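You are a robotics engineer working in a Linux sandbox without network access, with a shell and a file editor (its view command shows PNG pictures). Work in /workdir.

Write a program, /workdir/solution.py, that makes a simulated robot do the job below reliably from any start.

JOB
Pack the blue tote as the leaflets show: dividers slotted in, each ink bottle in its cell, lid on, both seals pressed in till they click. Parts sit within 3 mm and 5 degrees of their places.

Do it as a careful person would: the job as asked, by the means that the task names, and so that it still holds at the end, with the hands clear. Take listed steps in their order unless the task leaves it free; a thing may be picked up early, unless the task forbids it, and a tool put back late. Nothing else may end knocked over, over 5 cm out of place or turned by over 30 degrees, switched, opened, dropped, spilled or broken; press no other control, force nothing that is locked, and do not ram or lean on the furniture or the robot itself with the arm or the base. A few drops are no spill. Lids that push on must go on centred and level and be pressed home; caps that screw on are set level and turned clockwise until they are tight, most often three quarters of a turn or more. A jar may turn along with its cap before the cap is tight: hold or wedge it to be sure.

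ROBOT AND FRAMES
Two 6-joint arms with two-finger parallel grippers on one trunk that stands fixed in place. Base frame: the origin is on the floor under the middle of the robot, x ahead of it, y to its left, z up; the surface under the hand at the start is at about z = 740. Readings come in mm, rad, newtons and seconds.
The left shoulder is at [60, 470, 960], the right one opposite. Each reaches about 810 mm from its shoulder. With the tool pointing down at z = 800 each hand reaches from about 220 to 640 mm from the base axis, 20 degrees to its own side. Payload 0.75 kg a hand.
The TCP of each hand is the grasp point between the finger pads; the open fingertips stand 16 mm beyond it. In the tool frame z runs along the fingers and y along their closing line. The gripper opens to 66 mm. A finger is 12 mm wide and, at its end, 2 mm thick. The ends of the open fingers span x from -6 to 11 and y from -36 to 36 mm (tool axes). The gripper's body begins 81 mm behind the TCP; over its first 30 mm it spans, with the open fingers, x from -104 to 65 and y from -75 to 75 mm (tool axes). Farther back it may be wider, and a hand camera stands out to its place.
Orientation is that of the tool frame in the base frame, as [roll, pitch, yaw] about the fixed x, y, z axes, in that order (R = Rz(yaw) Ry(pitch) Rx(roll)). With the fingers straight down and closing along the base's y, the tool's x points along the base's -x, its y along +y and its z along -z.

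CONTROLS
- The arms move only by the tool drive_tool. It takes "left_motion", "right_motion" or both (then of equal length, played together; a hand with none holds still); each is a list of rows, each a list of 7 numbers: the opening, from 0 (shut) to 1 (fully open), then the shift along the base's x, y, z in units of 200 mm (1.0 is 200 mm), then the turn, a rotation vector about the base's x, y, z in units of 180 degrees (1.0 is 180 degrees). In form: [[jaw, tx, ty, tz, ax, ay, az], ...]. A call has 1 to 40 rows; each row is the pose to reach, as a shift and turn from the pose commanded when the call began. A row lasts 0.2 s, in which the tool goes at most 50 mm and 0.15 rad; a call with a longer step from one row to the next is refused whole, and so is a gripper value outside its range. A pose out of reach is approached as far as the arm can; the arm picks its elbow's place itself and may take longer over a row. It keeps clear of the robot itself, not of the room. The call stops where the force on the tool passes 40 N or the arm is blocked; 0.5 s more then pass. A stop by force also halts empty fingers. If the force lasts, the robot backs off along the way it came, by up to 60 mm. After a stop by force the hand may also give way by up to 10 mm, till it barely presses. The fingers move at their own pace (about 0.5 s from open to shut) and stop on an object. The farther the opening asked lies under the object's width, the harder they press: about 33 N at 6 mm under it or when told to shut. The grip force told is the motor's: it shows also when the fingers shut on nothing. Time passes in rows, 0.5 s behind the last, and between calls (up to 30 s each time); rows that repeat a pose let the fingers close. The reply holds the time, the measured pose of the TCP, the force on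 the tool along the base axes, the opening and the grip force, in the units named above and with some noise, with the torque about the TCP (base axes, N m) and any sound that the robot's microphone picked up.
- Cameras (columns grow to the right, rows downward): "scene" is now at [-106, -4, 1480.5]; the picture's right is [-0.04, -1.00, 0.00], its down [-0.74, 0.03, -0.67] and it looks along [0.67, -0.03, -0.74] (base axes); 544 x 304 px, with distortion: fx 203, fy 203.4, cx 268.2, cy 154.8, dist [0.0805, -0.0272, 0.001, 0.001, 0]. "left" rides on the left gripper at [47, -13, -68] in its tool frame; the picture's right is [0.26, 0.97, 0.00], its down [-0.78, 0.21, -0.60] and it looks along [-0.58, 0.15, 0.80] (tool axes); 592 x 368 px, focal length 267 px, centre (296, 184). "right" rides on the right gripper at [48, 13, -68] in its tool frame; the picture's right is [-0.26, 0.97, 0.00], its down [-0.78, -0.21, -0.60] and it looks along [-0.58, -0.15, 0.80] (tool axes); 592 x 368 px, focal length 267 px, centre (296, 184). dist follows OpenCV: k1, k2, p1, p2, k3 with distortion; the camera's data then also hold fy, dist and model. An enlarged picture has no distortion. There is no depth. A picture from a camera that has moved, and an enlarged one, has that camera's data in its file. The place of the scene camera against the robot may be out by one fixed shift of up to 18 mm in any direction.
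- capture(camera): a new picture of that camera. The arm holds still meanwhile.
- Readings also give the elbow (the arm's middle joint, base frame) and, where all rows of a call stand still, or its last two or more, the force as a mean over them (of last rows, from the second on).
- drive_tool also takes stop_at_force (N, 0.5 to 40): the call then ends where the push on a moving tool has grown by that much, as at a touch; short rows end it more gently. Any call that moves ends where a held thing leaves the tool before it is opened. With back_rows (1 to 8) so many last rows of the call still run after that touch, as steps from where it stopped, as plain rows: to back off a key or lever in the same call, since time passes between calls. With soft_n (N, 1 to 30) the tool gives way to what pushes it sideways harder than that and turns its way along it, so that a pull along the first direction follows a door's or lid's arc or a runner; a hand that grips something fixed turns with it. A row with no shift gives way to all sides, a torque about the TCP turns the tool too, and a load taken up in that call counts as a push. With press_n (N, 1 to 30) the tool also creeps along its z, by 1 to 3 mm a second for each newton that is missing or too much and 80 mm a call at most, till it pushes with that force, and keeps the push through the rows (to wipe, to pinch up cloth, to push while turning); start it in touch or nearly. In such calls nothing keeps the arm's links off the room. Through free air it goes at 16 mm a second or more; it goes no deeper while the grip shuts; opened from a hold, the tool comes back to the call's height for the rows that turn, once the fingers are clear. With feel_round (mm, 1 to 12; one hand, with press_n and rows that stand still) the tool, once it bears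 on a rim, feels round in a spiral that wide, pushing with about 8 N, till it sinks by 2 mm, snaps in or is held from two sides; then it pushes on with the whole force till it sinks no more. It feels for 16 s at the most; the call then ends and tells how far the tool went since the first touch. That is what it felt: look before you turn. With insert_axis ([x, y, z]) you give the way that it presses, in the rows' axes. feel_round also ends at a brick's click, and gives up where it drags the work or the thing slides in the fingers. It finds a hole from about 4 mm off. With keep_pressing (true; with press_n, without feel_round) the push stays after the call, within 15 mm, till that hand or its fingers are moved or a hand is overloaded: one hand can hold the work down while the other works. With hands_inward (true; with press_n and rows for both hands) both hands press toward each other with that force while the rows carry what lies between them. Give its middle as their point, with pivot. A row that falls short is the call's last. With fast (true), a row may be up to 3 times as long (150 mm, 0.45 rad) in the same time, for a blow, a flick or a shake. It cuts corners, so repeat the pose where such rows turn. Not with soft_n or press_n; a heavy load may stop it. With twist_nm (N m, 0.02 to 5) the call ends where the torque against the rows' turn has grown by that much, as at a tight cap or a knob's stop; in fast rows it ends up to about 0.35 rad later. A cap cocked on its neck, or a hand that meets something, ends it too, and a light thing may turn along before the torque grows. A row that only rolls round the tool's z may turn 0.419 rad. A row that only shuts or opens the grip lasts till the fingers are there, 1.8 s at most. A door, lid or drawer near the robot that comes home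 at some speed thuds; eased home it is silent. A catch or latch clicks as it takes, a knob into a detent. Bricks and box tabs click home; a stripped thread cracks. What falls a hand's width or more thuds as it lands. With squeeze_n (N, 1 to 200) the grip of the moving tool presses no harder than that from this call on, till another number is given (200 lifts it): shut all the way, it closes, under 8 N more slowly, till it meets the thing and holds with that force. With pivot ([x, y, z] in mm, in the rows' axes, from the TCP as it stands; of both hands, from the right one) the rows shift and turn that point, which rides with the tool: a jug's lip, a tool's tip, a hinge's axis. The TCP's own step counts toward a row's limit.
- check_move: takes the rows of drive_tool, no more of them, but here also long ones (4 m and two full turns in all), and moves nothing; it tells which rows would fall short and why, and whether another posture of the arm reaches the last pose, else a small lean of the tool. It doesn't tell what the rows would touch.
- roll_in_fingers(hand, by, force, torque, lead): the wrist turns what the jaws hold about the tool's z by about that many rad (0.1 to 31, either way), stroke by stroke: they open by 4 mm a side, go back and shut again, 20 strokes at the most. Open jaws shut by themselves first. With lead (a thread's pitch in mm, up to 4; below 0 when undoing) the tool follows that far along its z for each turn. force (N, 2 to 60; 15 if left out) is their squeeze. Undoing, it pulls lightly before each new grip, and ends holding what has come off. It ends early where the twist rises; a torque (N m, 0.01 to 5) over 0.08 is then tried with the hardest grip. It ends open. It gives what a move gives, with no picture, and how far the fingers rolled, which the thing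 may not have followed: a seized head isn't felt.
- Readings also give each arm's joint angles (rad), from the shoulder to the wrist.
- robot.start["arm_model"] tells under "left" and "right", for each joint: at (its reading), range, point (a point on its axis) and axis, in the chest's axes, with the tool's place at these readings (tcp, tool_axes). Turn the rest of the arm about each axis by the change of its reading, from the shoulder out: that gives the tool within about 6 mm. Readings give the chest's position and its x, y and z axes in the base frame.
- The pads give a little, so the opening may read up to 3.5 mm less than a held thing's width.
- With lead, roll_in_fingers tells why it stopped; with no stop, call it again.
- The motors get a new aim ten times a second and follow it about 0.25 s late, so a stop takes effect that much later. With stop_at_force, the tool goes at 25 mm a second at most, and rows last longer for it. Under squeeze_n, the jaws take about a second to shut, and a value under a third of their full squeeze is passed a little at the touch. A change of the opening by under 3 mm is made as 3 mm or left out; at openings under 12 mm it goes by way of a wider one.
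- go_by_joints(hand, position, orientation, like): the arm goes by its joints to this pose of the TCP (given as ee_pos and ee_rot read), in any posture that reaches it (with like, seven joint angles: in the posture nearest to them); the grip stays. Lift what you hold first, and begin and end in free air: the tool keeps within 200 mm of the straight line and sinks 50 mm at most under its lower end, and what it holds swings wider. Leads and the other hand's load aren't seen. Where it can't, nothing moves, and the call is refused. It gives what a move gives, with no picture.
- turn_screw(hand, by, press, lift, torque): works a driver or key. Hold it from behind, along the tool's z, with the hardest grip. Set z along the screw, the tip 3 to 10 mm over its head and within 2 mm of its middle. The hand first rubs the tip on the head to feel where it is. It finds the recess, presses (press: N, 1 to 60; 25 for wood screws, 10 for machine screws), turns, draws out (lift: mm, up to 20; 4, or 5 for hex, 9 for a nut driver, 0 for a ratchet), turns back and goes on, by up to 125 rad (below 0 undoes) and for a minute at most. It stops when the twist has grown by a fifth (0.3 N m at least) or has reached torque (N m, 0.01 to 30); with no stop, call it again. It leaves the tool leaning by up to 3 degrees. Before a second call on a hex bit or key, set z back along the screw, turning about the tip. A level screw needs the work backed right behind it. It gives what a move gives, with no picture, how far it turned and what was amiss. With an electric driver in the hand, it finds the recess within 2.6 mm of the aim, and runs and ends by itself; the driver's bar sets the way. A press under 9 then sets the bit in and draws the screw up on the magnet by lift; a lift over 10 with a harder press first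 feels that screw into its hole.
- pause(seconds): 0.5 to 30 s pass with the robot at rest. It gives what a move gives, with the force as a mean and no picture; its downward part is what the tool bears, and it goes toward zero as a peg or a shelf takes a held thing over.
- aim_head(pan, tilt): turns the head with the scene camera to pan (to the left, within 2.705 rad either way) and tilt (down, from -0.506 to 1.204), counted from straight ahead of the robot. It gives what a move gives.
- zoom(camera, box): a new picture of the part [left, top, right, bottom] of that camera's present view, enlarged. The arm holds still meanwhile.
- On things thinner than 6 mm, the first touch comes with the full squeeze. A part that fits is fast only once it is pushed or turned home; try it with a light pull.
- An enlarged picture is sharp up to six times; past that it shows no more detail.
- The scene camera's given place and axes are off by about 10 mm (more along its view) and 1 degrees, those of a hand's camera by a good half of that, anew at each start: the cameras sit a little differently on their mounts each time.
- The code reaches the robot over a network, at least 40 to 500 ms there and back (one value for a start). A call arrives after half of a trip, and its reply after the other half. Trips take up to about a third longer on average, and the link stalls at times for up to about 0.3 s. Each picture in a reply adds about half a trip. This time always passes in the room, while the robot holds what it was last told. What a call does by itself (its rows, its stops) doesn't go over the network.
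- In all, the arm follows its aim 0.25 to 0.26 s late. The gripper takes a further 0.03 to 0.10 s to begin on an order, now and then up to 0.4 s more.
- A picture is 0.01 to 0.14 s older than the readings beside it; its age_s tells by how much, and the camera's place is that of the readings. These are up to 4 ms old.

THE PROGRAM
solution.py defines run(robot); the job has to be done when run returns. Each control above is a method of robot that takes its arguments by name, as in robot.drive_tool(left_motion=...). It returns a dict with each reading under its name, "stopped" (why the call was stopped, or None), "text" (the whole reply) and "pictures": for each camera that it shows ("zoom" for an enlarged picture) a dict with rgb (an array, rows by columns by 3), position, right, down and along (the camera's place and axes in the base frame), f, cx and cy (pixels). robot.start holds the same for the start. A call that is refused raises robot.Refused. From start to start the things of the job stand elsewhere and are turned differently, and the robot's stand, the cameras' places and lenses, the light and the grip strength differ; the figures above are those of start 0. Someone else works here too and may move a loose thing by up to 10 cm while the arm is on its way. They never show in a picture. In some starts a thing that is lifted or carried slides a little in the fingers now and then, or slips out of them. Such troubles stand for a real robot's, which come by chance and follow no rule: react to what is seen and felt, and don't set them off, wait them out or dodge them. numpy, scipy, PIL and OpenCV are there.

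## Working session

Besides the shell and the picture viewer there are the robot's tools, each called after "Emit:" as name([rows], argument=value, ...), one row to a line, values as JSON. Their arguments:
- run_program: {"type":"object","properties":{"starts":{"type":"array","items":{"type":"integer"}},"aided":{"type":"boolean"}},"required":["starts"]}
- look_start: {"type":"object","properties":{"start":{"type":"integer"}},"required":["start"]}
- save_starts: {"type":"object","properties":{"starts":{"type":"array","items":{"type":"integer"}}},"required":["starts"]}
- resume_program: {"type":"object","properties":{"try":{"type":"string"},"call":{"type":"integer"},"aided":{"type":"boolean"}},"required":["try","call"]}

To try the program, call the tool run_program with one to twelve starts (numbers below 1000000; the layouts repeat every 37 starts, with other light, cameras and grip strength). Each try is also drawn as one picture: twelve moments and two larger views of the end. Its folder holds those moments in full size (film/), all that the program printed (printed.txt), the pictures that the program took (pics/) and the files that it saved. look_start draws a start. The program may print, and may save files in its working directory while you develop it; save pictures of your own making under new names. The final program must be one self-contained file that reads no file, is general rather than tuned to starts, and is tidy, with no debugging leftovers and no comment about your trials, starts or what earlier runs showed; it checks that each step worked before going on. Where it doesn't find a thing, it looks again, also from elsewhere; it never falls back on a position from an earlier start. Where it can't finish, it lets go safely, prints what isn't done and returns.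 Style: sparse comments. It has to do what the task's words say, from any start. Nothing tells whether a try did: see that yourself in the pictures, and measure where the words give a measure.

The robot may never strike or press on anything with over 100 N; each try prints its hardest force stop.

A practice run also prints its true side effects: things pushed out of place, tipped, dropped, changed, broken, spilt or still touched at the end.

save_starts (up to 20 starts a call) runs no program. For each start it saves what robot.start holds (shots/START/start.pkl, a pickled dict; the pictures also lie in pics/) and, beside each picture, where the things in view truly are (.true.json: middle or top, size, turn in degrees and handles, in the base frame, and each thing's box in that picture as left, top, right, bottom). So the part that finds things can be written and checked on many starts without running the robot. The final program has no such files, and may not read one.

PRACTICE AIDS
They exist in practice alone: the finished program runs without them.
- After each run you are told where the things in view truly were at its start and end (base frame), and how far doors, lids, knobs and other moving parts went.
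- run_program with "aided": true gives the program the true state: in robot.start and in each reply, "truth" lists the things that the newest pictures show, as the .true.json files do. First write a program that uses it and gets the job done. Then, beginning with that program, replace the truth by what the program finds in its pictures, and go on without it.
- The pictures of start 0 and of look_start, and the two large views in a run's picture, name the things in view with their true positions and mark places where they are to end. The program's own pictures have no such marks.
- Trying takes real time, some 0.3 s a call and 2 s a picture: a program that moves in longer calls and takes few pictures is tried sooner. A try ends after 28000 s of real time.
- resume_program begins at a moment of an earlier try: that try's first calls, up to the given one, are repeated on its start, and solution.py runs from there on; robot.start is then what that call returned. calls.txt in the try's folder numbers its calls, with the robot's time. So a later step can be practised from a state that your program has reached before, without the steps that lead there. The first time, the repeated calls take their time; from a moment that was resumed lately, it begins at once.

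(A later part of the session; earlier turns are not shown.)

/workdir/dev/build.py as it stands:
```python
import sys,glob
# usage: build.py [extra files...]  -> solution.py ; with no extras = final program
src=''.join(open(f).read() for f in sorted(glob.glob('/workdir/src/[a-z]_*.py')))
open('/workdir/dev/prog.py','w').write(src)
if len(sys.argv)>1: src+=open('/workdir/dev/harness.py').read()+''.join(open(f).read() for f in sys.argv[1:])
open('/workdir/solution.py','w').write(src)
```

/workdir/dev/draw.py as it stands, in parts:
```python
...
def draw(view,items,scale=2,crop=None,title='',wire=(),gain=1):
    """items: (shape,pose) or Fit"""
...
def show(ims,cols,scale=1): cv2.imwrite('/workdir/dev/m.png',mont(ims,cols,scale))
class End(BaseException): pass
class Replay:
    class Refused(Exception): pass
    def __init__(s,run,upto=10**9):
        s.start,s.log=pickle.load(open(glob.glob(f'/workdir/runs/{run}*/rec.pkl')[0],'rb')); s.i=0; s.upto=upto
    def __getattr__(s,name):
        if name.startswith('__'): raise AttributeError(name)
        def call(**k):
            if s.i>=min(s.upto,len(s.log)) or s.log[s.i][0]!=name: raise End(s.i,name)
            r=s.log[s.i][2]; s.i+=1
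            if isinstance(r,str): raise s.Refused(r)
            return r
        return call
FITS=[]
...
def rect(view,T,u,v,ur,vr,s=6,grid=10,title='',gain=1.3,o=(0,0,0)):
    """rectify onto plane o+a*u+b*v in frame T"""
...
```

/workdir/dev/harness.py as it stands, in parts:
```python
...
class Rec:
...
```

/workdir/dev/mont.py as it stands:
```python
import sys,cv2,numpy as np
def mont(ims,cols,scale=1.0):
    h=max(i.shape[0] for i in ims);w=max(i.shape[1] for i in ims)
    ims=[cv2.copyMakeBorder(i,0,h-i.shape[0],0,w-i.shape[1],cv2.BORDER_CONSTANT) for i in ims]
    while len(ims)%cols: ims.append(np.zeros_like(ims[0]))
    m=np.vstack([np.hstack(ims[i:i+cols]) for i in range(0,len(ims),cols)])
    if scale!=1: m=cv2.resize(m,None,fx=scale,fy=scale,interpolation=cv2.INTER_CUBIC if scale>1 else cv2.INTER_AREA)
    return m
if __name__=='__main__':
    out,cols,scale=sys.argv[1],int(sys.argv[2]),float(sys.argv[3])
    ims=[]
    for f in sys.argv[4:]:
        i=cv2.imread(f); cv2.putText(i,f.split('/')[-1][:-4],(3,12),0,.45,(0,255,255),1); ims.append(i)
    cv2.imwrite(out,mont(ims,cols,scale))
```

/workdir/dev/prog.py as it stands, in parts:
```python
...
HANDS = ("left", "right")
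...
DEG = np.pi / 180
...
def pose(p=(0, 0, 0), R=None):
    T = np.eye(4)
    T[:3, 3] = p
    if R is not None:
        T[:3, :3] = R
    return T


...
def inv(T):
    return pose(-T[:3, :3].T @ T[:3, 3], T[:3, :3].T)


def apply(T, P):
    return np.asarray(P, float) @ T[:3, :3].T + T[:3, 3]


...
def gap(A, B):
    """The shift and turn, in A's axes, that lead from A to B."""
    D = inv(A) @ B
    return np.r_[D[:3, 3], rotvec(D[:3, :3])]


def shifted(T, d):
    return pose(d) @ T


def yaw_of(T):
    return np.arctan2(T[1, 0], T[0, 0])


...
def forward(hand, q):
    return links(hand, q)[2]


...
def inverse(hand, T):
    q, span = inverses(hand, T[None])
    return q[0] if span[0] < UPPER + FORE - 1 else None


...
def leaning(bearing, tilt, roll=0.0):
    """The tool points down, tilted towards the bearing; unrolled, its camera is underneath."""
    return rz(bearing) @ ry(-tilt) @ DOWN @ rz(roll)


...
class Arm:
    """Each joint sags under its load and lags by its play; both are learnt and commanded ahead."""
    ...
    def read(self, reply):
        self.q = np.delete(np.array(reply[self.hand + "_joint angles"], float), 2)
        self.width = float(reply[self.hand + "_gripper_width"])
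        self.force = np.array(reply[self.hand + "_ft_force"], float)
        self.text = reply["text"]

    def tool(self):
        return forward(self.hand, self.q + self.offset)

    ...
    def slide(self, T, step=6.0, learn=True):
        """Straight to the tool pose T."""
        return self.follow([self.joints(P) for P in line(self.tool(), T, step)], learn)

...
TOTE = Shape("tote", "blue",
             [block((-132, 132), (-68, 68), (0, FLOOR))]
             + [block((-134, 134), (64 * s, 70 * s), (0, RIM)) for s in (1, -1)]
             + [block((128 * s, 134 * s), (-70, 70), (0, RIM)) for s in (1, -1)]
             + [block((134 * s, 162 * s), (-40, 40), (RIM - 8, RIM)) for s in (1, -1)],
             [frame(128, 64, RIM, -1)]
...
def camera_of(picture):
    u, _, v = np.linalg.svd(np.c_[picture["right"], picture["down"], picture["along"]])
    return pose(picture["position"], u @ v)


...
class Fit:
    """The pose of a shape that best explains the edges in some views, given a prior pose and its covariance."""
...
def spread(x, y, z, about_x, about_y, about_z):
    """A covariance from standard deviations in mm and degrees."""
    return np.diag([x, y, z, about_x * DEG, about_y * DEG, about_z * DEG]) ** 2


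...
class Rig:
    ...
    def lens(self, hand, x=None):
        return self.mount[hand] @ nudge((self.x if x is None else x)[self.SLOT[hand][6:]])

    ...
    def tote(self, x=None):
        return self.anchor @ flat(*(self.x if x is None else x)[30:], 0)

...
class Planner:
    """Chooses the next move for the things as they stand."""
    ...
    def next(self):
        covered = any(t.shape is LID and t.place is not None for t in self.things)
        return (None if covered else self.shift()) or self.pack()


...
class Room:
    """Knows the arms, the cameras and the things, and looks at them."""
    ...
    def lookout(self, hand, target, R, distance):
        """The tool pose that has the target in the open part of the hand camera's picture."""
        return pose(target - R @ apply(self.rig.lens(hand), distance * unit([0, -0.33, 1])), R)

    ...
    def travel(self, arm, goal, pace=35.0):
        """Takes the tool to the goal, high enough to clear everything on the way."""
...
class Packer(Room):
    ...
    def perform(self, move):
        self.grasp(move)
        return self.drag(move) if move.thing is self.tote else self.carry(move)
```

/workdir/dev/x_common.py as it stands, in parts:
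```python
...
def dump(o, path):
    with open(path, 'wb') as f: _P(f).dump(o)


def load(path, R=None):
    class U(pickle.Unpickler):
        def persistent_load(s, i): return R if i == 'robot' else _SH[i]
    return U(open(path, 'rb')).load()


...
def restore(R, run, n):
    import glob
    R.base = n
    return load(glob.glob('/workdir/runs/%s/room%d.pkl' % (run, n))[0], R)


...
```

View /workdir/runs/021_start111/film.png

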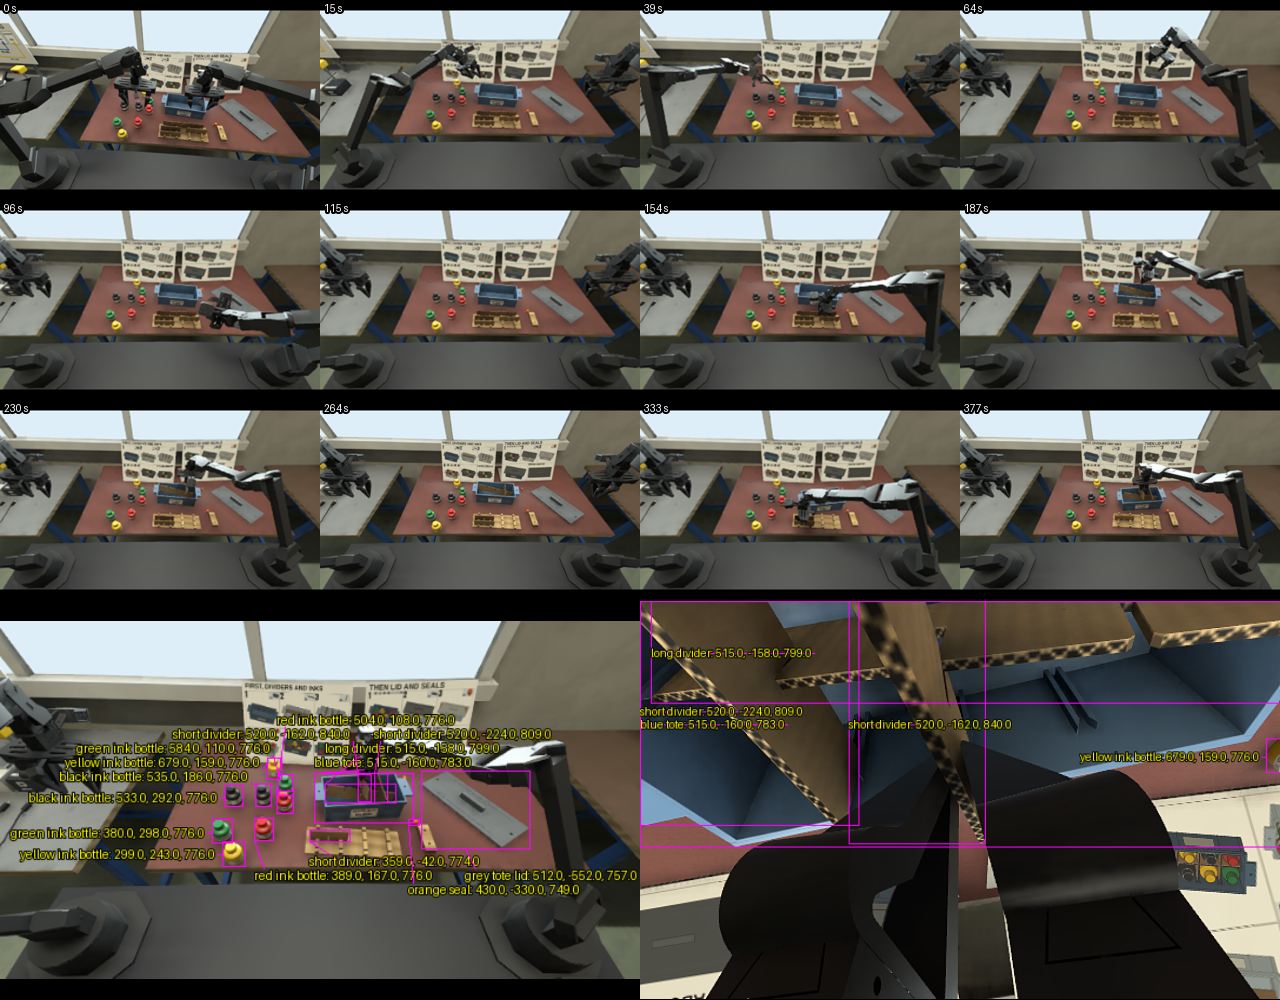

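```bash
cd /workdir; r=runs/021_start111/fits; python dev/mont.py dev/m.png 2 0.8 $r/2_0.jpg $r/4_0.jpg $r/4_1.jpg $r/6_0.jpg; python - <<'E'
import pickle,numpy as np,sys
sys.path.insert(0,'dev'); from prog import *
np.set_printoptions(precision=1,suppress=True,linewidth=170)
L=pickle.load(open('runs/021_start111/rec.pkl','rb'))
for i,(n,k,r) in enumerate(L[66:84],67):
    if 'right_ee_pos' in r:
        tr=[(t['centre'],t['yaw'],t['tilt']) for t in r.get('truth',[]) if 'long' in t['name'] or 'blue' in t['name']]
        print(i,n,len(k.get('right_motion',[])),r['right_ee_pos'],np.array(r['right_ee_rot'])*57.3,r['right_ft_force'],tr)
    else: print(i,n,[(t['centre'],t['yaw'],t['tilt']) for t in r.get('truth',[]) if 'long' in t['name'] or 'blue' in t['name']])
E
```

```text
67 drive_tool 7 [395.7, -143.1, 821.3] [178.5  19.3 -90.2] [-4.2, -2.2, -1.3] [([548.0, -141.0, 783.0], -97.0, 0), ([392.0, -122.0, 796.0], -92.0, 1)]
68 drive_tool 23 [552.2, -160.7, 887.8] [179.   20.2 -93.3] [2.3, 0.6, 0.4] [([548.0, -141.0, 783.0], -97.0, 0), ([551.0, -140.0, 861.0], -97.0, 0)]
69 capture [([548.0, -141.0, 783.0], -97.0, 0), ([551.0, -140.0, 861.0], -97.0, 0)]
70 zoom [([548.0, -141.0, 783.0], -97.0, 0), ([551.0, -140.0, 861.0], -97.0, 0)]
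71 drive_tool 4 [550.5, -161.7, 883.4] [178.8  20.2 -93.8] [8.9, 4.2, -1.5] [([548.0, -141.0, 783.0], -97.0, 0), ([550.0, -141.0, 857.0], -98.0, 0)]
72 drive_tool 4 [551.5, -162.5, 887.4] [179.1  20.4 -93.7] [3.4, 2.3, -1.8] [([548.0, -141.0, 783.0], -97.0, 0), ([551.0, -142.0, 861.0], -98.0, 0)]
73 drive_tool 12 [551.0, -163.8, 858.7] [179.   20.1 -93.9] [-4.9, -2.0, -1.7] [([548.0, -141.0, 783.0], -97.0, 0), ([550.0, -143.0, 832.0], -98.0, 0)]
74 drive_tool 4 [551.3, -163.6, 859.4] [179.   20.2 -93.9] [-8.9, -4.0, -2.5] [([548.0, -141.0, 783.0], -97.0, 0), ([550.0, -143.0, 833.0], -98.0, 0)]
75 drive_tool 4 [551.7, -163.4, 859.6] [179.1  20.2 -93.9] [-10.7, -5.1, -1.3] [([548.0, -141.0, 783.0], -97.0, 0), ([550.0, -143.0, 833.0], -98.0, 0)]
76 drive_tool 21 [561.8, -157.4, 828.9] [-178.4   22.5  -93.8] [-15.7, -8.6, 22.5] [([558.0, -135.0, 783.0], -96.0, 0), ([560.0, -134.0, 806.0], -98.0, 11)]
77 drive_tool 4 [556.8, -162.7, 802.2] [-179.9   20.9  -94.3] [0.7, -0.5, 3.6] [([557.0, -135.0, 783.0], -96.0, 0), ([560.0, -134.0, 806.0], -98.0, 11)]
78 drive_tool 19 [554.7, -162.5, 914.5] [179.8  20.9 -93.4] [-0.6, 0.7, -2.2] [([557.0, -135.0, 783.0], -97.0, 0), ([559.0, -134.0, 807.0], -98.0, 11)]
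79 drive_tool 20 [299.9, -500.1, 1050.8] [-179.9    0.3  179.8] [0.8, -0.7, 1.0] [([557.0, -135.0, 783.0], -97.0, 0), ([559.0, -134.0, 807.0], -98.0, 11)]
80 capture [([557.0, -135.0, 783.0], -97.0, 0), ([559.0, -134.0, 807.0], -98.0, 11)]
81 zoom [([557.0, -135.0, 783.0], -97.0, 0), ([559.0, -134.0, 807.0], -98.0, 11)]
82 zoom [([557.0, -135.0, 783.0], -97.0, 0), ([559.0, -134.0, 807.0], -98.0, 11)]
83 zoom [([557.0, -135.0, 783.0], -97.0, 0), ([559.0, -134.0, 807.0], -98.0, 11)]
84 zoom [([557.0, -135.0, 783.0], -97.0, 0), ([559.0, -134.0, 807.0], -98.0, 11)]
```

View /workdir/dev/m.png

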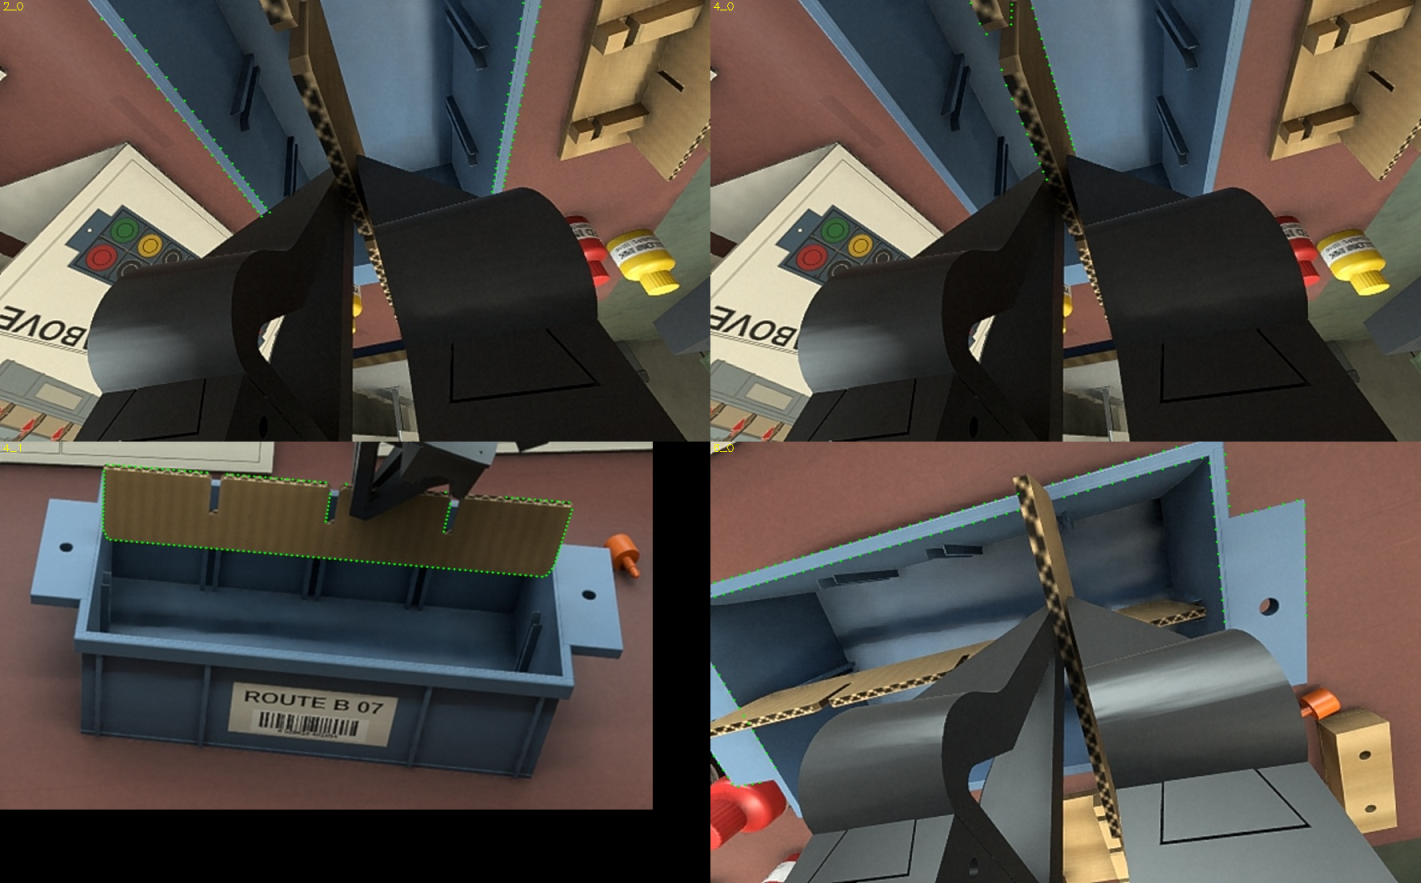

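```bash
cd /workdir; ls runs/021_start111/pics | sed -n '40,50p' | tr '\n' ' '; cat runs/021_start111/pics/$(ls runs/021_start111/pics | grep json | sed -n 30p) | head -c 600; echo; sed -n '66,72p' runs/021_start111/calls.txt | cut -c1-150; grep -h "fit" runs/021_start117/log.txt runs/021_start114/log.txt | grep -v "tote s" | cut -c4-130 | head -50
```

```text
047_right.png 050_right.json 050_right.png 053_zoom.json 053_zoom.png 054_zoom.json 054_zoom.png 055_zoom.json 055_zoom.png 056_zoom.json 056_zoom.png {"position": [-107.0, 0.2, 1479.2], "right": [0.0016, -1.0, 0.0], "down": [-0.7506, -0.0012, -0.6607], "along": [0.6607, 0.0011, -0.7506], "f": 1355.8, "cx": 696.9, "cy": -120.6, "age_s": 0.086}
66 156.3 s drive_tool
67 158.8 s drive_tool
68 164.3 s drive_tool
69 164.7 s capture
70 165.3 s zoom
71 167.5 s drive_tool
72 169.2 s drive_tool
fit1 tote r n[236] s0.99 d[ 0.9 -0.9 -0.1 -0.  -0.1  0. ] sd[0.9 0.1 0.2 0.1 0.1 0.1]
fit3 long d l n[85] s0.91 d[ 0.  -1.2 -0.1  0.   0.   0.1] sd[1.  0.1 0.6 0.1 0.1 0.1]
fit4 tote l n[116] s0.96 d[-0.   1.5  0.5 -0.  -0.2  0.1] sd[0.8 0.1 0.1 0.2 0.1 0.1]
fit6 long d l+s n[32, 185] s0.96 d[-1.2  0.1 -1.5  1.4  0.7  0.3] sd[0.1 0.1 0.2 0.1 0.2 0.1]
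fit7 short  l n[63] s0.94 d[ 0.5 -1.7 -0.   0.   0.  -0.1] sd[0.8 0.1 0.6 0.1 0.1 0.1]
fit8 tote l n[111] s1.00 d[-0.5 -0.4  0.5 -0.1 -0.1  0.1] sd[0.3 0.3 0.3 0.2 0.1 0.1]
fit10 short  l+s n[43, 44] s0.92 d[-1.4  0.2  1.1 -0.   0.4  0.1] sd[0.1 0.2 0.5 0.1 0.2 0.1]
fit11 short  r n[69] s0.97 d[-0.2 -0.6 -0.   0.   0.   0.3] sd[0.5 0.1 0.6 0.1 0.1 0.1]
fit12 tote r n[93] s0.79 d[ 0.7 -2.1  0.9  0.1 -0.2  0.1] sd[0.2 0.1 0.2 0.2 0.1 0.1]
fit14 short  r+s n[45, 5] s0.94 d[-1.6  0.1  0.7  0.1  0.6  0.1] sd[0.2 0.2 1.1 0.2 0.9 0.2]
fit15 short  l n[65] s0.98 d[-0.2 -1.4 -0.   0.   0.   0. ] sd[0.4 0.1 0.6 0.1 0.1 0.1]
fit16 tote l n[90] s0.97 d[ 1.4 -0.9  0.6 -0.2 -0.   0.2] sd[0.3 0.2 0.1 0.2 0.1 0.1]
fit18 short  l+s n[40, 10] s0.96 d[ 0.4  0.1  0.6  0.   0.2 -0. ] sd[0.1 0.2 0.7 0.2 0.6 0.1]
fit19 black  l n[88] s0.79 d[-0.7  0.6  0.8 -0.   0.   0. ] sd[0.1 0.1 0.2 0.1 0.1 2. ]
fit20 tote l n[113] s0.97 d[ 0.6 -1.2  1.2  0.1 -0.   0.2] sd[0.2 0.2 0.1 0.1 0.1 0.1]
fit22 black  l+s n[76, 54] s0.89 d[-0.8  0.1  0.1 -0.2 -0.  -0. ] sd[0.1 0.  0.2 0.1 0.2 0.7]
fit23 red bo l n[0] s0.00 d[-0.1  0.3  0.   0.   0.  -0. ] sd
fit1 tote l n[195] s1.00 d[ 0.2  1.2 -0.1 -0.   0.   0. ] sd[0.6 0.1 0.3 0.1 0.1 0.1]
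fit3 long d l n[82] s0.86 d[-0.1 -4.4 -0.1  0.   0.   0.2] sd[0.8 0.1 0.6 0.1 0.1 0.1]
fit4 tote l n[78] s0.96 d[-0.1  1.4  0.4 -0.  -0.  -0. ] sd[0.2 0.2 0.3 0.2 0.2 0.1]
fit6 long d l+s n[42, 191] s0.97 d[0.7 0.2 0.3 0.3 0.1 0.1] sd[0.1 0.2 0.3 0.1 0.1 0.1]
fit7 short  l n[49] s0.73 d[-1.  -7.3 -0.1  0.   0.   0.7] sd[0.7 0.1 0.6 0.1 0.1 0.1]
fit8 tote l n[78] s0.95 d[-0.4  0.6 -0.1 -0.2 -0.2  0.1] sd[0.3 0.2 0.3 0.2 0.1 0.1]
fit10 short  l+s n[35, 76] s0.97 d[4.5 0.2 1.3 0.4 0.2 0.1] sd[0.  0.1 0.3 0.1 0.2 0.1]
fit11 short  l n[62] s0.90 d[-0.4 -1.5 -0.1  0.1  0.   0.1] sd[0.9 0.1 0.6 0.1 0.1 0.1]
fit12 tote l n[117] s1.00 d[-0.6  1.2  0.6  0.1 -0.   0.1] sd[0.4 0.2 0.2 0.2 0.2 0.1]
fit14 short  l+s n[38, 78] s0.91 d[ 1.1 -0.1  2.1  0.5 -1.1 -0.3] sd[0.3 0.1 0.6 0.1 0.5 0.1]
fit15 short  l n[45] s0.66 d[ 0.2 -6.1 -0.1  0.   0.   0.9] sd[1.3 0.1 0.6 0.1 0.1 0.1]
fit16 tote l n[63] s1.00 d[-1.   0.2  0.8  0.1 -0.2  0.3] sd[0.1 0.2 0.2 0.2 0.1 0.1]
fit18 short  l+s n[35, 40] s0.99 d[ 0.4 -0.1  0.8  0.3 -0.2  0.2] sd[0.1 0.2 0.5 0.1 0.3 0.2]
fit19 black  l n[77] s0.68 d[-0.2  0.9  0.2 -0.   0.   0. ] sd[0.1 0.  0.2 0.1 0.1 2. ]
fit20 tote l n[157] s0.99 d[-0.8 -0.6  0.3  0.1 -0.1  0.5] sd[0.2 0.1 0.2 0.1 0.1 0.1]
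fit22 black  l+s n[60, 82] s0.85 d[ 0.2 -0.3  1.4 -0.4  0.   0. ] sd[0.1 0.1 0.2 0.1 0.2 0.7]
fit23 red bo l n[113] s0.93 d[ 1.1  0.5  1.1 -0.   0.   0. ] sd[0.  0.1 0.2 0.1 0.1 2. ]
fit24 tote l n[107] s0.98 d[-0.8 -0.5  0.  -0.1 -0.2  0.5] sd[0.2 0.2 0.4 0.2 0.2 0.1]
fit26 red bo l+s n[65, 68] s0.80 d[-1.5  0.9  0.3 -0.2  0.9  0. ] sd[0.1 0.1 0.2 0.1 0.2 0.7]
```

```bash
cd /workdir; python - <<'E'
s=open('dev/draw.py').read()
a=s.index('class Replay:'); b=s.index('FITS=[]')
s=s[:a]+'''import json,os
exec(open('/workdir/dev/x_common.py').read())
class Replay:
    """replays the calls of a run from call number n on (n = a checkpoint)"""
    class Refused(Exception): pass
    def __init__(s,run,n=0,upto=10**9,base=0):
        s.dir=glob.glob(f'/workdir/runs/{run}*')[0]; s.log=[l for l in pickle.load(open(s.dir+'/rec.pkl','rb')) if not isinstance(l[2],str)]; s.i=n-base; s.upto=upto-base; s.b0=base; s.truth=None
    def pictures(s,n):
        out={}
        for f in glob.glob(s.dir+'/pics/%03d_*.png'%n):
            p=json.load(open(f[:-3]+'json')); p['rgb']=cv2.imread(f)[:,:,::-1]; out[f[:-4].split('_')[-1]]=p
        return out
    def __getattr__(s,name):
        if name.startswith('__'): raise AttributeError(name)
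        def call(**k):
            if s.i>=min(s.upto,len(s.log)) or s.log[s.i][0]!=name: raise End(s.i+s.b0,name)
            r=s.log[s.i][2]; s.i+=1; s.truth=r.get('truth') or s.truth
            return dict(r,pictures=s.pictures(s.i+s.b0))
        return call
def resumed(run,n,upto=10**9,base=0):
    R=Replay(run,n,upto,base); return R,load(R.dir+'/room%d.pkl'%n,R)
'''+s[b:]
open('dev/draw.py','w').write(s)
E
cat > dev/t.py <<'E'
from draw import *
R,room=resumed('021_start111',56,75)
m=Planner(room.things,room.table).next()
try: room.perform(m)
except End as e: print(e)
f=FITS[-1]; own,sc=f.views
rel=lambda T: gap(room.tote.pose,T)*[1,1,1,57.3,57.3,57.3]
print('divider in tote',rel(f.pose),'prior',rel(f.prior), 'tote',room.tote.pose[:3,3],yaw_of(room.tote.pose)/DEG)
print('cam in tote',apply(inv(room.tote.pose),own.pose[:3,3]))
print(room.rig.x[12:24]*([57.3]*6+[1]*3+[57.3]*3))
print('now',rel(room.arms['right'].tool()@inv(room.held['right'][1])))
T=room.tote.pose
show([draw(own,[f,(TOTE,T,room.tote)],2.4),rect(sc,T,X,Y,(-150,150),(-80,80),4,o=(0,0,86)),rect(sc,T,X,Y,(-150,150),(-30,30),4,o=(0,0,62)),rect(own,T,X,Y,(-150,150),(-80,80),4,o=(0,0,86))],2,0.6)
E
python dev/t.py
```

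```text
Traceback (most recent call last):
  File "/workdir/dev/t.py", line 4, in <module>
    try: room.perform(m)
         ~~~~~~~~~~~~^^^
  File "/workdir/dev/prog.py", line 1501, in perform
    self.grasp(move)
    ~~~~~~~~~~^^^^^^
  File "/workdir/dev/prog.py", line 1404, in grasp
    must(self.inspect(arm, thing, (thing.pose @ move.take)[:3, :3], resting(thing, 2, 2)), f"the {thing.name} is not where it was")
    ~~~~^^^^^^^^^^^^^^^^^^^^^^^^^^^^^^^^^^^^^^^^^^^^^^^^^^^^^^^^^^^^^^^^^^^^^^^^^^^^^^^^^^^^^^^^^^^^^^^^^^^^^^^^^^^^^^^^^^^^^^^^^^^
  File "/workdir/dev/prog.py", line 1381, in must
    raise Trouble(what)
prog.Trouble: the long divider is not where it was
```

View /workdir/dev/m.png

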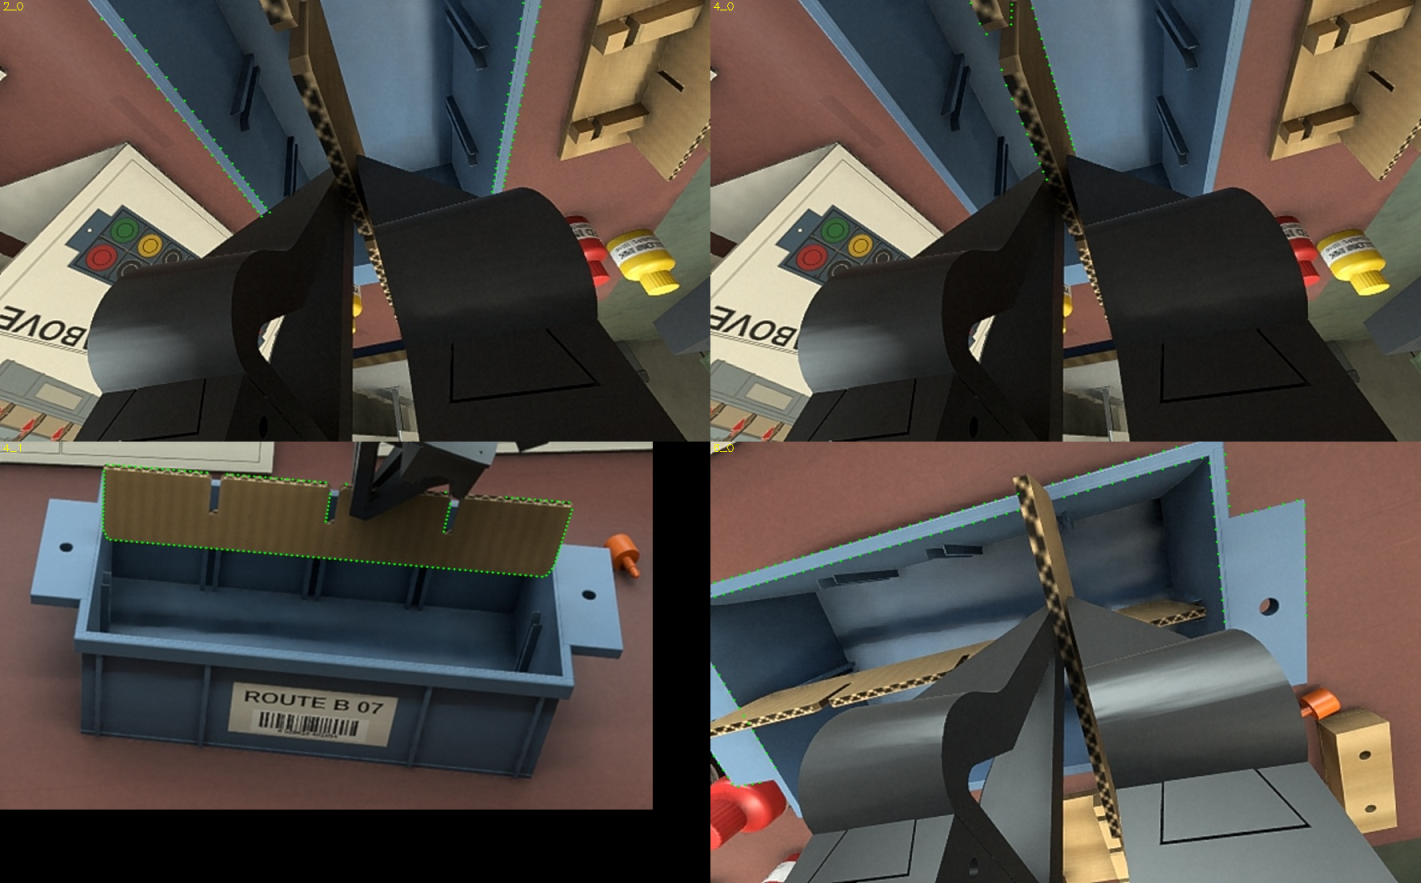

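```bash
cd /workdir; ls runs/021_start111/pics | grep png | sed -n '22,40p' | tr '\n' ' '; sed -n '50,70p' runs/021_start111/calls.txt | tr '\n' ';'
```

```text
053_zoom.png 054_zoom.png 055_zoom.png 056_zoom.png 057_zoom.png 058_zoom.png 059_zoom.png 061_zoom.png 062_zoom.png 063_zoom.png 064_zoom.png 065_zoom.png 066_zoom.png 067_zoom.png 068_zoom.png 070_zoom.png 071_zoom.png 072_zoom.png 073_zoom.png 50 120.5 s zoom;51 121.3 s zoom;52 122.8 s zoom;53 124.5 s zoom;54 125.2 s zoom;55 126.0 s zoom;56 126.7 s zoom;57 139.0 s drive_tool;58 139.4 s zoom;59 142.9 s drive_tool;60 145.0 s drive_tool;61 146.7 s drive_tool;62 149.4 s drive_tool;63 151.1 s drive_tool;64 152.8 s drive_tool;65 154.5 s drive_tool;66 156.3 s drive_tool;67 158.8 s drive_tool;68 164.3 s drive_tool;69 164.7 s capture;70 165.3 s zoom;
```

```bash
cd /workdir; python - <<'E'
s=open('dev/draw.py').read()
s=s.replace("""        for f in glob.glob(s.dir+'/pics/%03d_*.png'%n):
""","""        shots=[i+1+s.b0 for i,l in enumerate(s.log) if l[0] in ('capture','zoom')]
        files=sorted((f for f in glob.glob(s.dir+'/pics/*.png') if not f.split('/')[-1].startswith('000')),key=lambda f:int(f.split('/')[-1].split('_')[0]))
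        assert len(files)==len(shots),(len(files),len(shots))
        for f in [files[shots.index(n)]] if n in shots else []:
""")
open('dev/draw.py','w').write(s)
E
python dev/t.py
```

```text
(75, 'drive_tool')
divider in tote [   1.33   -2.64   95.55   -0.21   -0.22 -179.76] prior [ -0.66  -2.7   95.65  -0.06   0.3  180.01] tote [ 551.04 -133.69  740.  ] 83.73568055490851
cam in tote [-87.52   9.2  204.33]
[  2.26   0.42  -0.6   -3.47  -1.31   6.27  -2.77   4.19 -11.61   0.66   0.64  -0.1 ]
now [ -0.57  -0.71  67.18   0.06   0.24 179.83]
```

```bash
cd /workdir; cat > dev/t.py <<'E'
from draw import *
for run,n,h in (('021_start111',56,'right'),):
    R,room=resumed(run,n,75)
    rel=lambda T: gap(room.tote.pose,T)[:3]
    snap=Room.snap
    def sn(s,c,p=None):
        v=snap(s,c,p)
        if c in HANDS: print('q pic-read mrad',(v.q-s.arms[c].q)*1000, 'tool read',rel(s.arms[c].tool()),'pic',rel(forward(c,v.q+s.arms[c].offset)))
        return v
    Room.snap=sn
    send=Arm.send
    def se(s,*a,**k):
        r=send(s,*a,**k); L=R.log[R.i-1][2]
        print(R.i,rel(s.tool()),'fk-ee',forward(h,s.q)[:3,3]-L[h+'_ee_pos'],L['chest position'] if 'chest position' in L else '',s.q*1000); return r
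    Arm.send=se
    m=Planner(room.things,room.table).next()
    try: room.perform(m)
    except End as e: print(e)
E
python dev/t.py
```

```text
57 [-100.37  159.04  220.62] fk-ee [0.4  0.31 0.47] [0.3, -0.0, 960.0] [  501.    99.  1819.   361.  1098. -1244.]
q pic-read mrad [-3.59  3.77 -1.02 -0.47 -3.42 -3.89] tool read [-100.37  159.04  220.62] pic [-100.98  157.14  219.48]
59 [-16.44 155.83  93.3 ] fk-ee [ 0.39  0.4  -0.65] [0.3, -0.0, 960.0] [  651.   463.  1742.   408.   782. -1194.]
60 [-18.2  157.13  81.88] fk-ee [0.09 0.39 0.27] [0.3, -0.0, 960.0] [  651.   483.  1752.   414.   761. -1208.]
61 [-16.18 156.65  82.31] fk-ee [0.35 0.36 0.05] [0.3, -0.0, 960.0] [  654.   485.  1747.   412.   759. -1203.]
62 [-16.67 157.37  55.84] fk-ee [ 0.53  0.4  -0.13] [0.3, -0.0, 960.0] [  653.   539.  1761.   445.   698. -1243.]
63 [-14.94 154.65  57.6 ] fk-ee [ 0.16  0.16 -0.15] [0.3, -0.0, 960.0] [  653.   539.  1754.   440.   695. -1237.]
64 [-16.7 157.4  56.2] fk-ee [0.38 0.39 0.14] [0.3, -0.0, 960.0] [  653.   539.  1759.   443.   702. -1241.]
65 [-16.61 157.    56.21] fk-ee [ 0.3   0.3  -0.07] [0.3, -0.0, 960.0] [  653.   539.  1759.   442.   700. -1241.]
66 [-16.23 156.3   56.32] fk-ee [ 0.65  0.25 -0.4 ] [0.3, -0.0, 960.0] [  653.   539.  1759.   442.   696. -1241.]
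67 [-17.19 157.35  78.62] fk-ee [ 0.45 -0.11 -0.19] [0.3, -0.0, 960.0] [  653.   492.  1749.   415.   757. -1203.]
68 [-14.18  -0.63 144.04] fk-ee [-0.01  0.81 -0.22] [0.3, -0.0, 960.0] [  456.   777.   984.   333.  1236. -1150.]
q pic-read mrad [-3.59  3.13 -4.68 -0.81 -0.13 -1.11] tool read [-14.18  -0.63 144.04] pic [-15.41  -2.82 143.72]
71 [-15.82   0.34 139.56] fk-ee [ 0.57  0.33 -0.28] [0.3, -0.0, 960.0] [  454.   773.  1007.   337.  1218. -1150.]
72 [-16.79  -0.16 143.51] fk-ee [-0.09  0.11 -0.35] [0.3, -0.0, 960.0] [  452.   766.  1007.   337.  1222. -1150.]
73 [-17.77   0.12 115.41] fk-ee [0.28 0.38 0.23] [0.3, -0.0, 960.0] [  452.   792.  1054.   342.  1152. -1171.]
74 [-17.7    0.15 115.13] fk-ee [-0.04  0.26 -0.74] [0.3, -0.0, 960.0] [  452.   794.  1051.   342.  1155. -1171.]
75 [-17.3   -0.47 115.81] fk-ee [ 0.23  0.36 -0.27] [0.3, -0.0, 960.0] [  452.   794.  1049.   342.  1154. -1171.]
(75, 'drive_tool')
```

```bash
cd /workdir; cat > dev/t.py <<'E'
from draw import *
for run in ('021_start111','021_start114','021_start117'):
    R,room=resumed(run,56 if '111' in run else 57)
    last={}; out={h:[] for h in HANDS}
    for i,(n,k,r) in enumerate(R.log):
        if 'left_ee_pos' in r: last=r
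        if n in('capture','zoom') and k['camera'] in HANDS:
            h=k['camera']; p=list(R.pictures(i+1).values())[0]
            tool=pose(last[h+'_ee_pos'],Rotation.from_euler('xyz',last[h+'_ee_rot']).as_matrix())
            fk=forward(h,np.delete(last[h+'_joint angles'],2))
            out[h].append(np.r_[gap(room.rig.mount[h],inv(tool)@camera_of(p))*[1,1,1,1e3,1e3,1e3],gap(room.rig.mount[h],inv(fk)@camera_of(p))*[1,1,1,1e3,1e3,1e3]])
    for h in HANDS: print(run,h,room.rig.mount[h][:3,3],len(out[h]),'\n  mean',np.mean(out[h],0),'\n  sd  ',np.std(out[h],0))
    if '111' in run: print(np.array(out['right']).round(1))
E
python dev/t.py
```

```text
021_start111 left [ 48.37 -12.77 -68.6 ] 7 
  mean [-0.27  0.74  0.4   1.22 -0.03  1.61 -0.42  0.71  0.11  0.43  0.5   0.74] 
  sd   [0.55 0.41 0.39 0.81 1.29 1.39 0.82 0.42 0.53 0.82 1.2  1.56]
021_start111 right [ 46.08  13.32 -67.61] 14 
  mean [-1.41 -0.82 -0.05 -0.39 -1.93 -1.31 -1.21 -0.74 -0.27 -1.34 -1.98 -0.63] 
  sd   [0.72 0.67 0.37 0.89 1.01 0.84 0.8  0.45 0.4  1.08 0.98 1.06]
[[-2.4 -1.3 -0.3  0.8 -2.5 -2.1 -2.  -1.  -0.8  0.8 -3.  -0.6]
 [-0.6 -1.   0.3 -0.5 -3.4 -1.3 -0.7 -1.2  0.3 -0.3 -2.9 -0.6]
 [-0.9 -1.   0.1 -1.2  0.2 -1.  -0.8 -0.9  0.1 -3.9 -0.4  0.4]
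 [-0.5 -2.  -0.7 -0.3 -0.4  0.   0.4 -1.4 -0.2 -2.  -2.6  1.4]
 [-0.2 -1.7 -0.4 -0.9 -1.6 -0.6 -0.2 -0.9 -0.4 -2.3 -0.2  1.3]
 [-1.2 -0.8  0.6  1.4 -2.6 -1.4 -1.4 -1.   0.2 -0.8 -3.4 -0.9]
 [-1.  -0.2  0.2 -1.8 -0.5 -2.3 -1.1 -0.6 -0.2 -2.  -1.7 -1.4]
 [-2.2 -0.5  0.2 -1.4 -2.  -1.6 -1.9 -1.   0.2 -0.1 -2.  -1.3]
 [-2.  -0.3  0.1  0.2 -2.3 -2.2 -2.1 -0.6 -0.7 -0.9 -3.1 -0.5]
 [-2.1  0.3 -0.4  0.1 -2.4 -0.3 -1.8  0.3 -1.1 -2.1 -2.5 -1.6]
 [-2.1 -1.8 -0.6 -0.1 -2.7  0.  -2.2 -1.1 -0.1 -1.3 -1.1 -0.7]
 [-2.  -0.5  0.2  0.5 -2.8 -2.1 -1.8 -0.2 -0.1 -1.1 -1.9 -1.9]
 [-2.  -0.3 -0.1 -1.1 -2.5 -2.6 -1.4 -0.1 -0.6 -1.5 -1.9 -2.3]
 [-0.6 -0.2  0.2 -1.  -1.5 -0.9 -0.1 -0.4 -0.5 -1.3 -1.  -0.1]]
021_start114 left [ 47.3  -11.54 -68.52] 20 
  mean [-0.54 -0.42 -0.52 -0.45 -1.39  0.88 -0.72 -0.57 -0.7  -1.52 -0.75  0.17] 
  sd   [0.37 0.5  0.34 0.76 0.93 0.73 0.64 0.58 0.54 1.45 0.8  0.86]
021_start114 right [ 47.21  11.11 -67.58] 7 
  mean [ 1.02 -0.58 -1.09 -0.87 -0.44  0.99  1.16 -0.52 -1.34 -1.78 -0.68  1.86] 
  sd   [0.99 0.83 0.81 1.83 1.95 0.91 1.08 1.   0.87 1.81 2.21 1.27]
021_start117 left [ 48.34 -12.05 -68.4 ] 16 
  mean [-0.71  0.53 -0.11 -0.13  0.55 -0.19 -0.74  0.68 -0.4  -1.18  0.84 -1.23] 
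  sd   [0.49 0.53 0.34 1.23 0.86 0.71 0.68 0.78 0.34 1.29 1.02 1.04]
021_start117 right [ 45.67  12.03 -67.45] 10 
  mean [-0.57 -1.53 -0.98  0.5  -0.66 -1.42 -0.56 -1.34 -1.24 -1.03 -1.33 -0.84] 
  sd   [0.57 1.01 0.82 1.5  1.29 0.45 0.51 0.91 0.78 1.39 1.42 0.81]
```

```bash
cd /workdir; cat > dev/x_5.py <<'E'


def run(robot):
    R = Rec(robot); room = restore(R, '021_start111', 56); out = []
    arm = room.arms['right']; rng = np.random.default_rng(0)
    T0 = room.lookout('right', apply(room.tote.pose, (-60, 0, 86)), leaning(0.9, 0.45, 0.5), 215)
    room.travel(arm, T0)
    for i in range(28):
        T = shifted(T0, rng.normal(size=3) * (0, 1, 4, 12)[i % 4]) if i % 4 else (T if i else T0)
        if i % 4: arm.slide(T, learn=False)
        else: arm.read(R.pause(seconds=3))
        r0 = R.log[-1][2]; q0 = arm.q.copy()
        v = room.snap('right')
        r1 = R.pause(seconds=0.5); arm.read(r1)
        fit = Fit(TOTE, room.tote.pose, spread(2, 2, 2, 1, 1, 1), [v], room.tote)
        vis = room.tote.pose @ inv(fit.pose) @ v.pose @ inv(room.rig.lens('right'))
        ee = lambda r: inverse('right', pose(r['right_ee_pos'], Rotation.from_euler('xyz', r['right_ee_rot']).as_matrix()))
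        out.append(dict(T=T, q0=q0, q1=arm.q.copy(), e0=ee(r0), e1=ee(r1), qp=v.q, vis=vis, n=fit.count, aim=arm.aim, off=arm.offset, doubt=fit.doubt))
    pickle.dump(out, open('out.pkl', 'wb'))
E
python dev/build.py dev/x_common.py dev/x_5.py
```

```text
(no output)
```

Emit:
resume_program(try="021_start111", call=56)

```text
start 111: the program ran to its end; ended at 264 s after 85 calls; force stops 0; side effects: none; picture: runs/022_start111/film.png
truly, at the start (base frame, mm): blue tote middle [548.0, -141.0, 783.0], turned -97.0 degrees; long divider middle [391.0, -121.0, 774.0], turned -92.0 degrees; short divider middle [358.0, -42.0, 774.0], turned -92.0 degrees; short divider middle [352.0, -198.0, 774.0], turned -92.0 degrees; short divider middle [322.0, -40.0, 774.0], turned -92.0 degrees; red ink bottle middle [389.0, 167.0, 776.0], turned 71.0 degrees; black ink bottle middle [535.0, 186.0, 776.0], turned 91.0 degrees; yellow ink bottle middle [679.0, 159.0, 776.0], turned 86.0 degrees; green ink bottle middle [584.0, 110.0, 776.0], turned 177.0 degrees; green ink bottle middle [380.0, 298.0, 776.0], turned -160.0 degrees; yellow ink bottle middle [299.0, 243.0, 776.0], turned -89.0 degrees; black ink bottle middle [533.0, 292.0, 776.0], turned -73.0 degrees; red ink bottle middle [504.0, 108.0, 776.0], turned -13.0 degrees; grey tote lid middle [512.0, -552.0, 757.0], turned -149.0 degrees; orange seal middle [637.0, -353.0, 749.0], turned 12.0 degrees; orange seal middle [430.0, -330.0, 749.0], turned -75.0 degrees
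truly, at the end (base frame, mm): blue tote middle [548.0, -141.0, 783.0], turned -97.0 degrees; long divider middle [391.0, -121.0, 774.0], turned -92.0 degrees; short divider middle [358.0, -42.0, 774.0], turned -92.0 degrees; short divider middle [352.0, -198.0, 774.0], turned -92.0 degrees; short divider middle [322.0, -40.0, 774.0], turned -92.0 degrees; red ink bottle middle [389.0, 167.0, 776.0], turned 71.0 degrees; black ink bottle middle [535.0, 186.0, 776.0], turned 91.0 degrees; yellow ink bottle middle [679.0, 159.0, 776.0], turned 86.0 degrees; green ink bottle middle [584.0, 110.0, 776.0], turned 177.0 degrees; green ink bottle middle [380.0, 298.0, 776.0], turned -160.0 degrees; yellow ink bottle middle [299.0, 243.0, 776.0], turned -89.0 degrees; black ink bottle middle [533.0, 292.0, 776.0], turned -73.0 degrees; red ink bottle middle [504.0, 108.0, 776.0], turned -13.0 degrees; grey tote lid middle [512.0, -552.0, 757.0], turned -149.0 degrees; orange seal middle [637.0, -353.0, 749.0], turned 12.0 degrees; orange seal middle [430.0, -330.0, 749.0], turned -75.0 degrees
```

```bash
cd /workdir; cat > dev/t.py <<'E'
from draw import *
O=pickle.load(open('runs/022_start111/out.pkl','rb'))
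F=lambda q,o:forward('right',q+o['off'])
rows=[]
for i,o in enumerate(O):
    v=o['vis']; d=lambda T:(T-v)[:3,3]
    rows.append(np.r_[d(o['T']),d(F(o['q0'],o)),d(F(o['e0'],o)),d(F(o['e1'],o)),d(F(o['qp'],o))])
    if i<16: print(i,o['n'],(o['T']-O[0]['T'])[:3,3].round(0),'cmd',rows[-1][:3].round(1),'ee0',rows[-1][6:9].round(1),'ee1',rows[-1][9:12].round(1),'pic',rows[-1][12:].round(1))
rows=np.array(rows)
print('cmd, joints, ee0, ee1, pic\nmean',rows.mean(0).round(1),'\nsd',rows.std(0))
print('q diff mrad',np.std([o['qp']-o['e0'] for o in O],0)*1e3,np.mean([o['qp']-o['e0'] for o in O],0)*1e3)
print(np.sqrt(np.diag(O[0]['doubt'])))
E
python dev/t.py
```

```text
0 236 [0. 0. 0.] cmd [-1.3 -0.4 -0.1] ee0 [-1.7 -1.1  0.3] ee1 [-1.7 -1.1  0.4] pic [-1.5 -1.4 -0.3]
1 235 [ 0. -0.  1.] cmd [-1.1 -2.  -0.4] ee0 [-1.5 -1.1  0.2] ee1 [-1.4 -1.2  0.3] pic [-1.3 -1.7 -0.4]
2 235 [ 0. -2.  1.] cmd [-1.9 -1.4  0.2] ee0 [-1.5 -1.2  0.1] ee1 [-1.6 -1.2  0.1] pic [-1.4 -1.8 -0.3]
3 200 [16. 11. -8.] cmd [-0.6  0.4  0.1] ee0 [-1.5 -1.3  0.3] ee1 [-1.3 -1.1  0.6] pic [-0.9 -1.9 -0.5]
4 200 [16. 11. -8.] cmd [-1.1 -0.3 -1. ] ee0 [-1.5 -1.5  0.1] ee1 [-1.3 -1.4  0.3] pic [-0.9 -1.9 -0.7]
5 238 [-1. -1.  0.] cmd [-1.7 -0.4  0.5] ee0 [-1.5 -1.   0.6] ee1 [-1.6 -1.   0.6] pic [-1.3 -1.6 -0.5]
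6 251 [-9. -1. -5.] cmd [-1.9 -0.7  0.7] ee0 [-1.7 -1.   0.5] ee1 [-1.7 -1.2  0.5] pic [-1.4 -1.6 -0.5]
7 248 [-9. -7. -4.] cmd [-1.7 -1.3  0.3] ee0 [-1.7 -1.2  0.2] ee1 [-1.7 -1.3  0.3] pic [-1.4 -1.7 -0.6]
8 248 [-9. -7. -4.] cmd [-1.8 -1.2  0.1] ee0 [-1.8 -1.2  0.2] ee1 [-1.8 -1.3  0.3] pic [-1.3 -1.7 -0.6]
9 230 [ 0.  1. -0.] cmd [-1.4 -0.7  0.4] ee0 [-2.4 -1.6 -0. ] ee1 [-1.9 -1.3  0.4] pic [-1.4 -1.7 -0.2]
10 225 [ 5. -3.  1.] cmd [-0.4 -1.   0.5] ee0 [-1.7 -1.1  0.2] ee1 [-1.6 -1.1  0.4] pic [-1.3 -1.6 -0.6]
11 204 [11.  1. -9.] cmd [-1.8 -1.7  0.1] ee0 [-1.8 -1.1  0.3] ee1 [-1.7 -1.   0.4] pic [-1.2 -1.5 -0.3]
12 206 [11.  1. -9.] cmd [-2.  -1.6 -0.2] ee0 [-1.7 -1.   0.4] ee1 [-1.7 -1.   0.4] pic [-1.1 -1.5 -0.3]
13 234 [-1. -0.  0.] cmd [-2.1  0.1  1.2] ee0 [-1.5 -1.   0.6] ee1 [-1.5 -1.   0.7] pic [-1.5 -1.5 -0.3]
14 239 [-4. -1. -1.] cmd [-2.4 -0.   0.3] ee0 [-1.7 -1.2  0.3] ee1 [-1.8 -1.2  0.3] pic [-1.4 -1.7 -0.5]
15 219 [6. 3. 4.] cmd [ 0.  -1.2  0.5] ee0 [-1.6 -1.2  0. ] ee1 [-1.3 -1.1  0.2] pic [-1.2 -1.6 -0.4]
cmd, joints, ee0, ee1, pic
mean [-1.5 -0.9  0.2 -1.3 -1.  -0.  -1.6 -1.2  0.2 -1.6 -1.2  0.4 -1.3 -1.7 -0.5] 
sd [0.76 0.66 0.58 0.39 0.37 0.36 0.28 0.24 0.21 0.24 0.23 0.22 0.22 0.19 0.18]
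q diff mrad [0.45 0.66 0.93 1.34 1.28 1.51] [-0.55  0.36  2.15 -1.38 -4.1  -0.66]
[0.3  0.49 0.35 0.   0.   0.  ]
```

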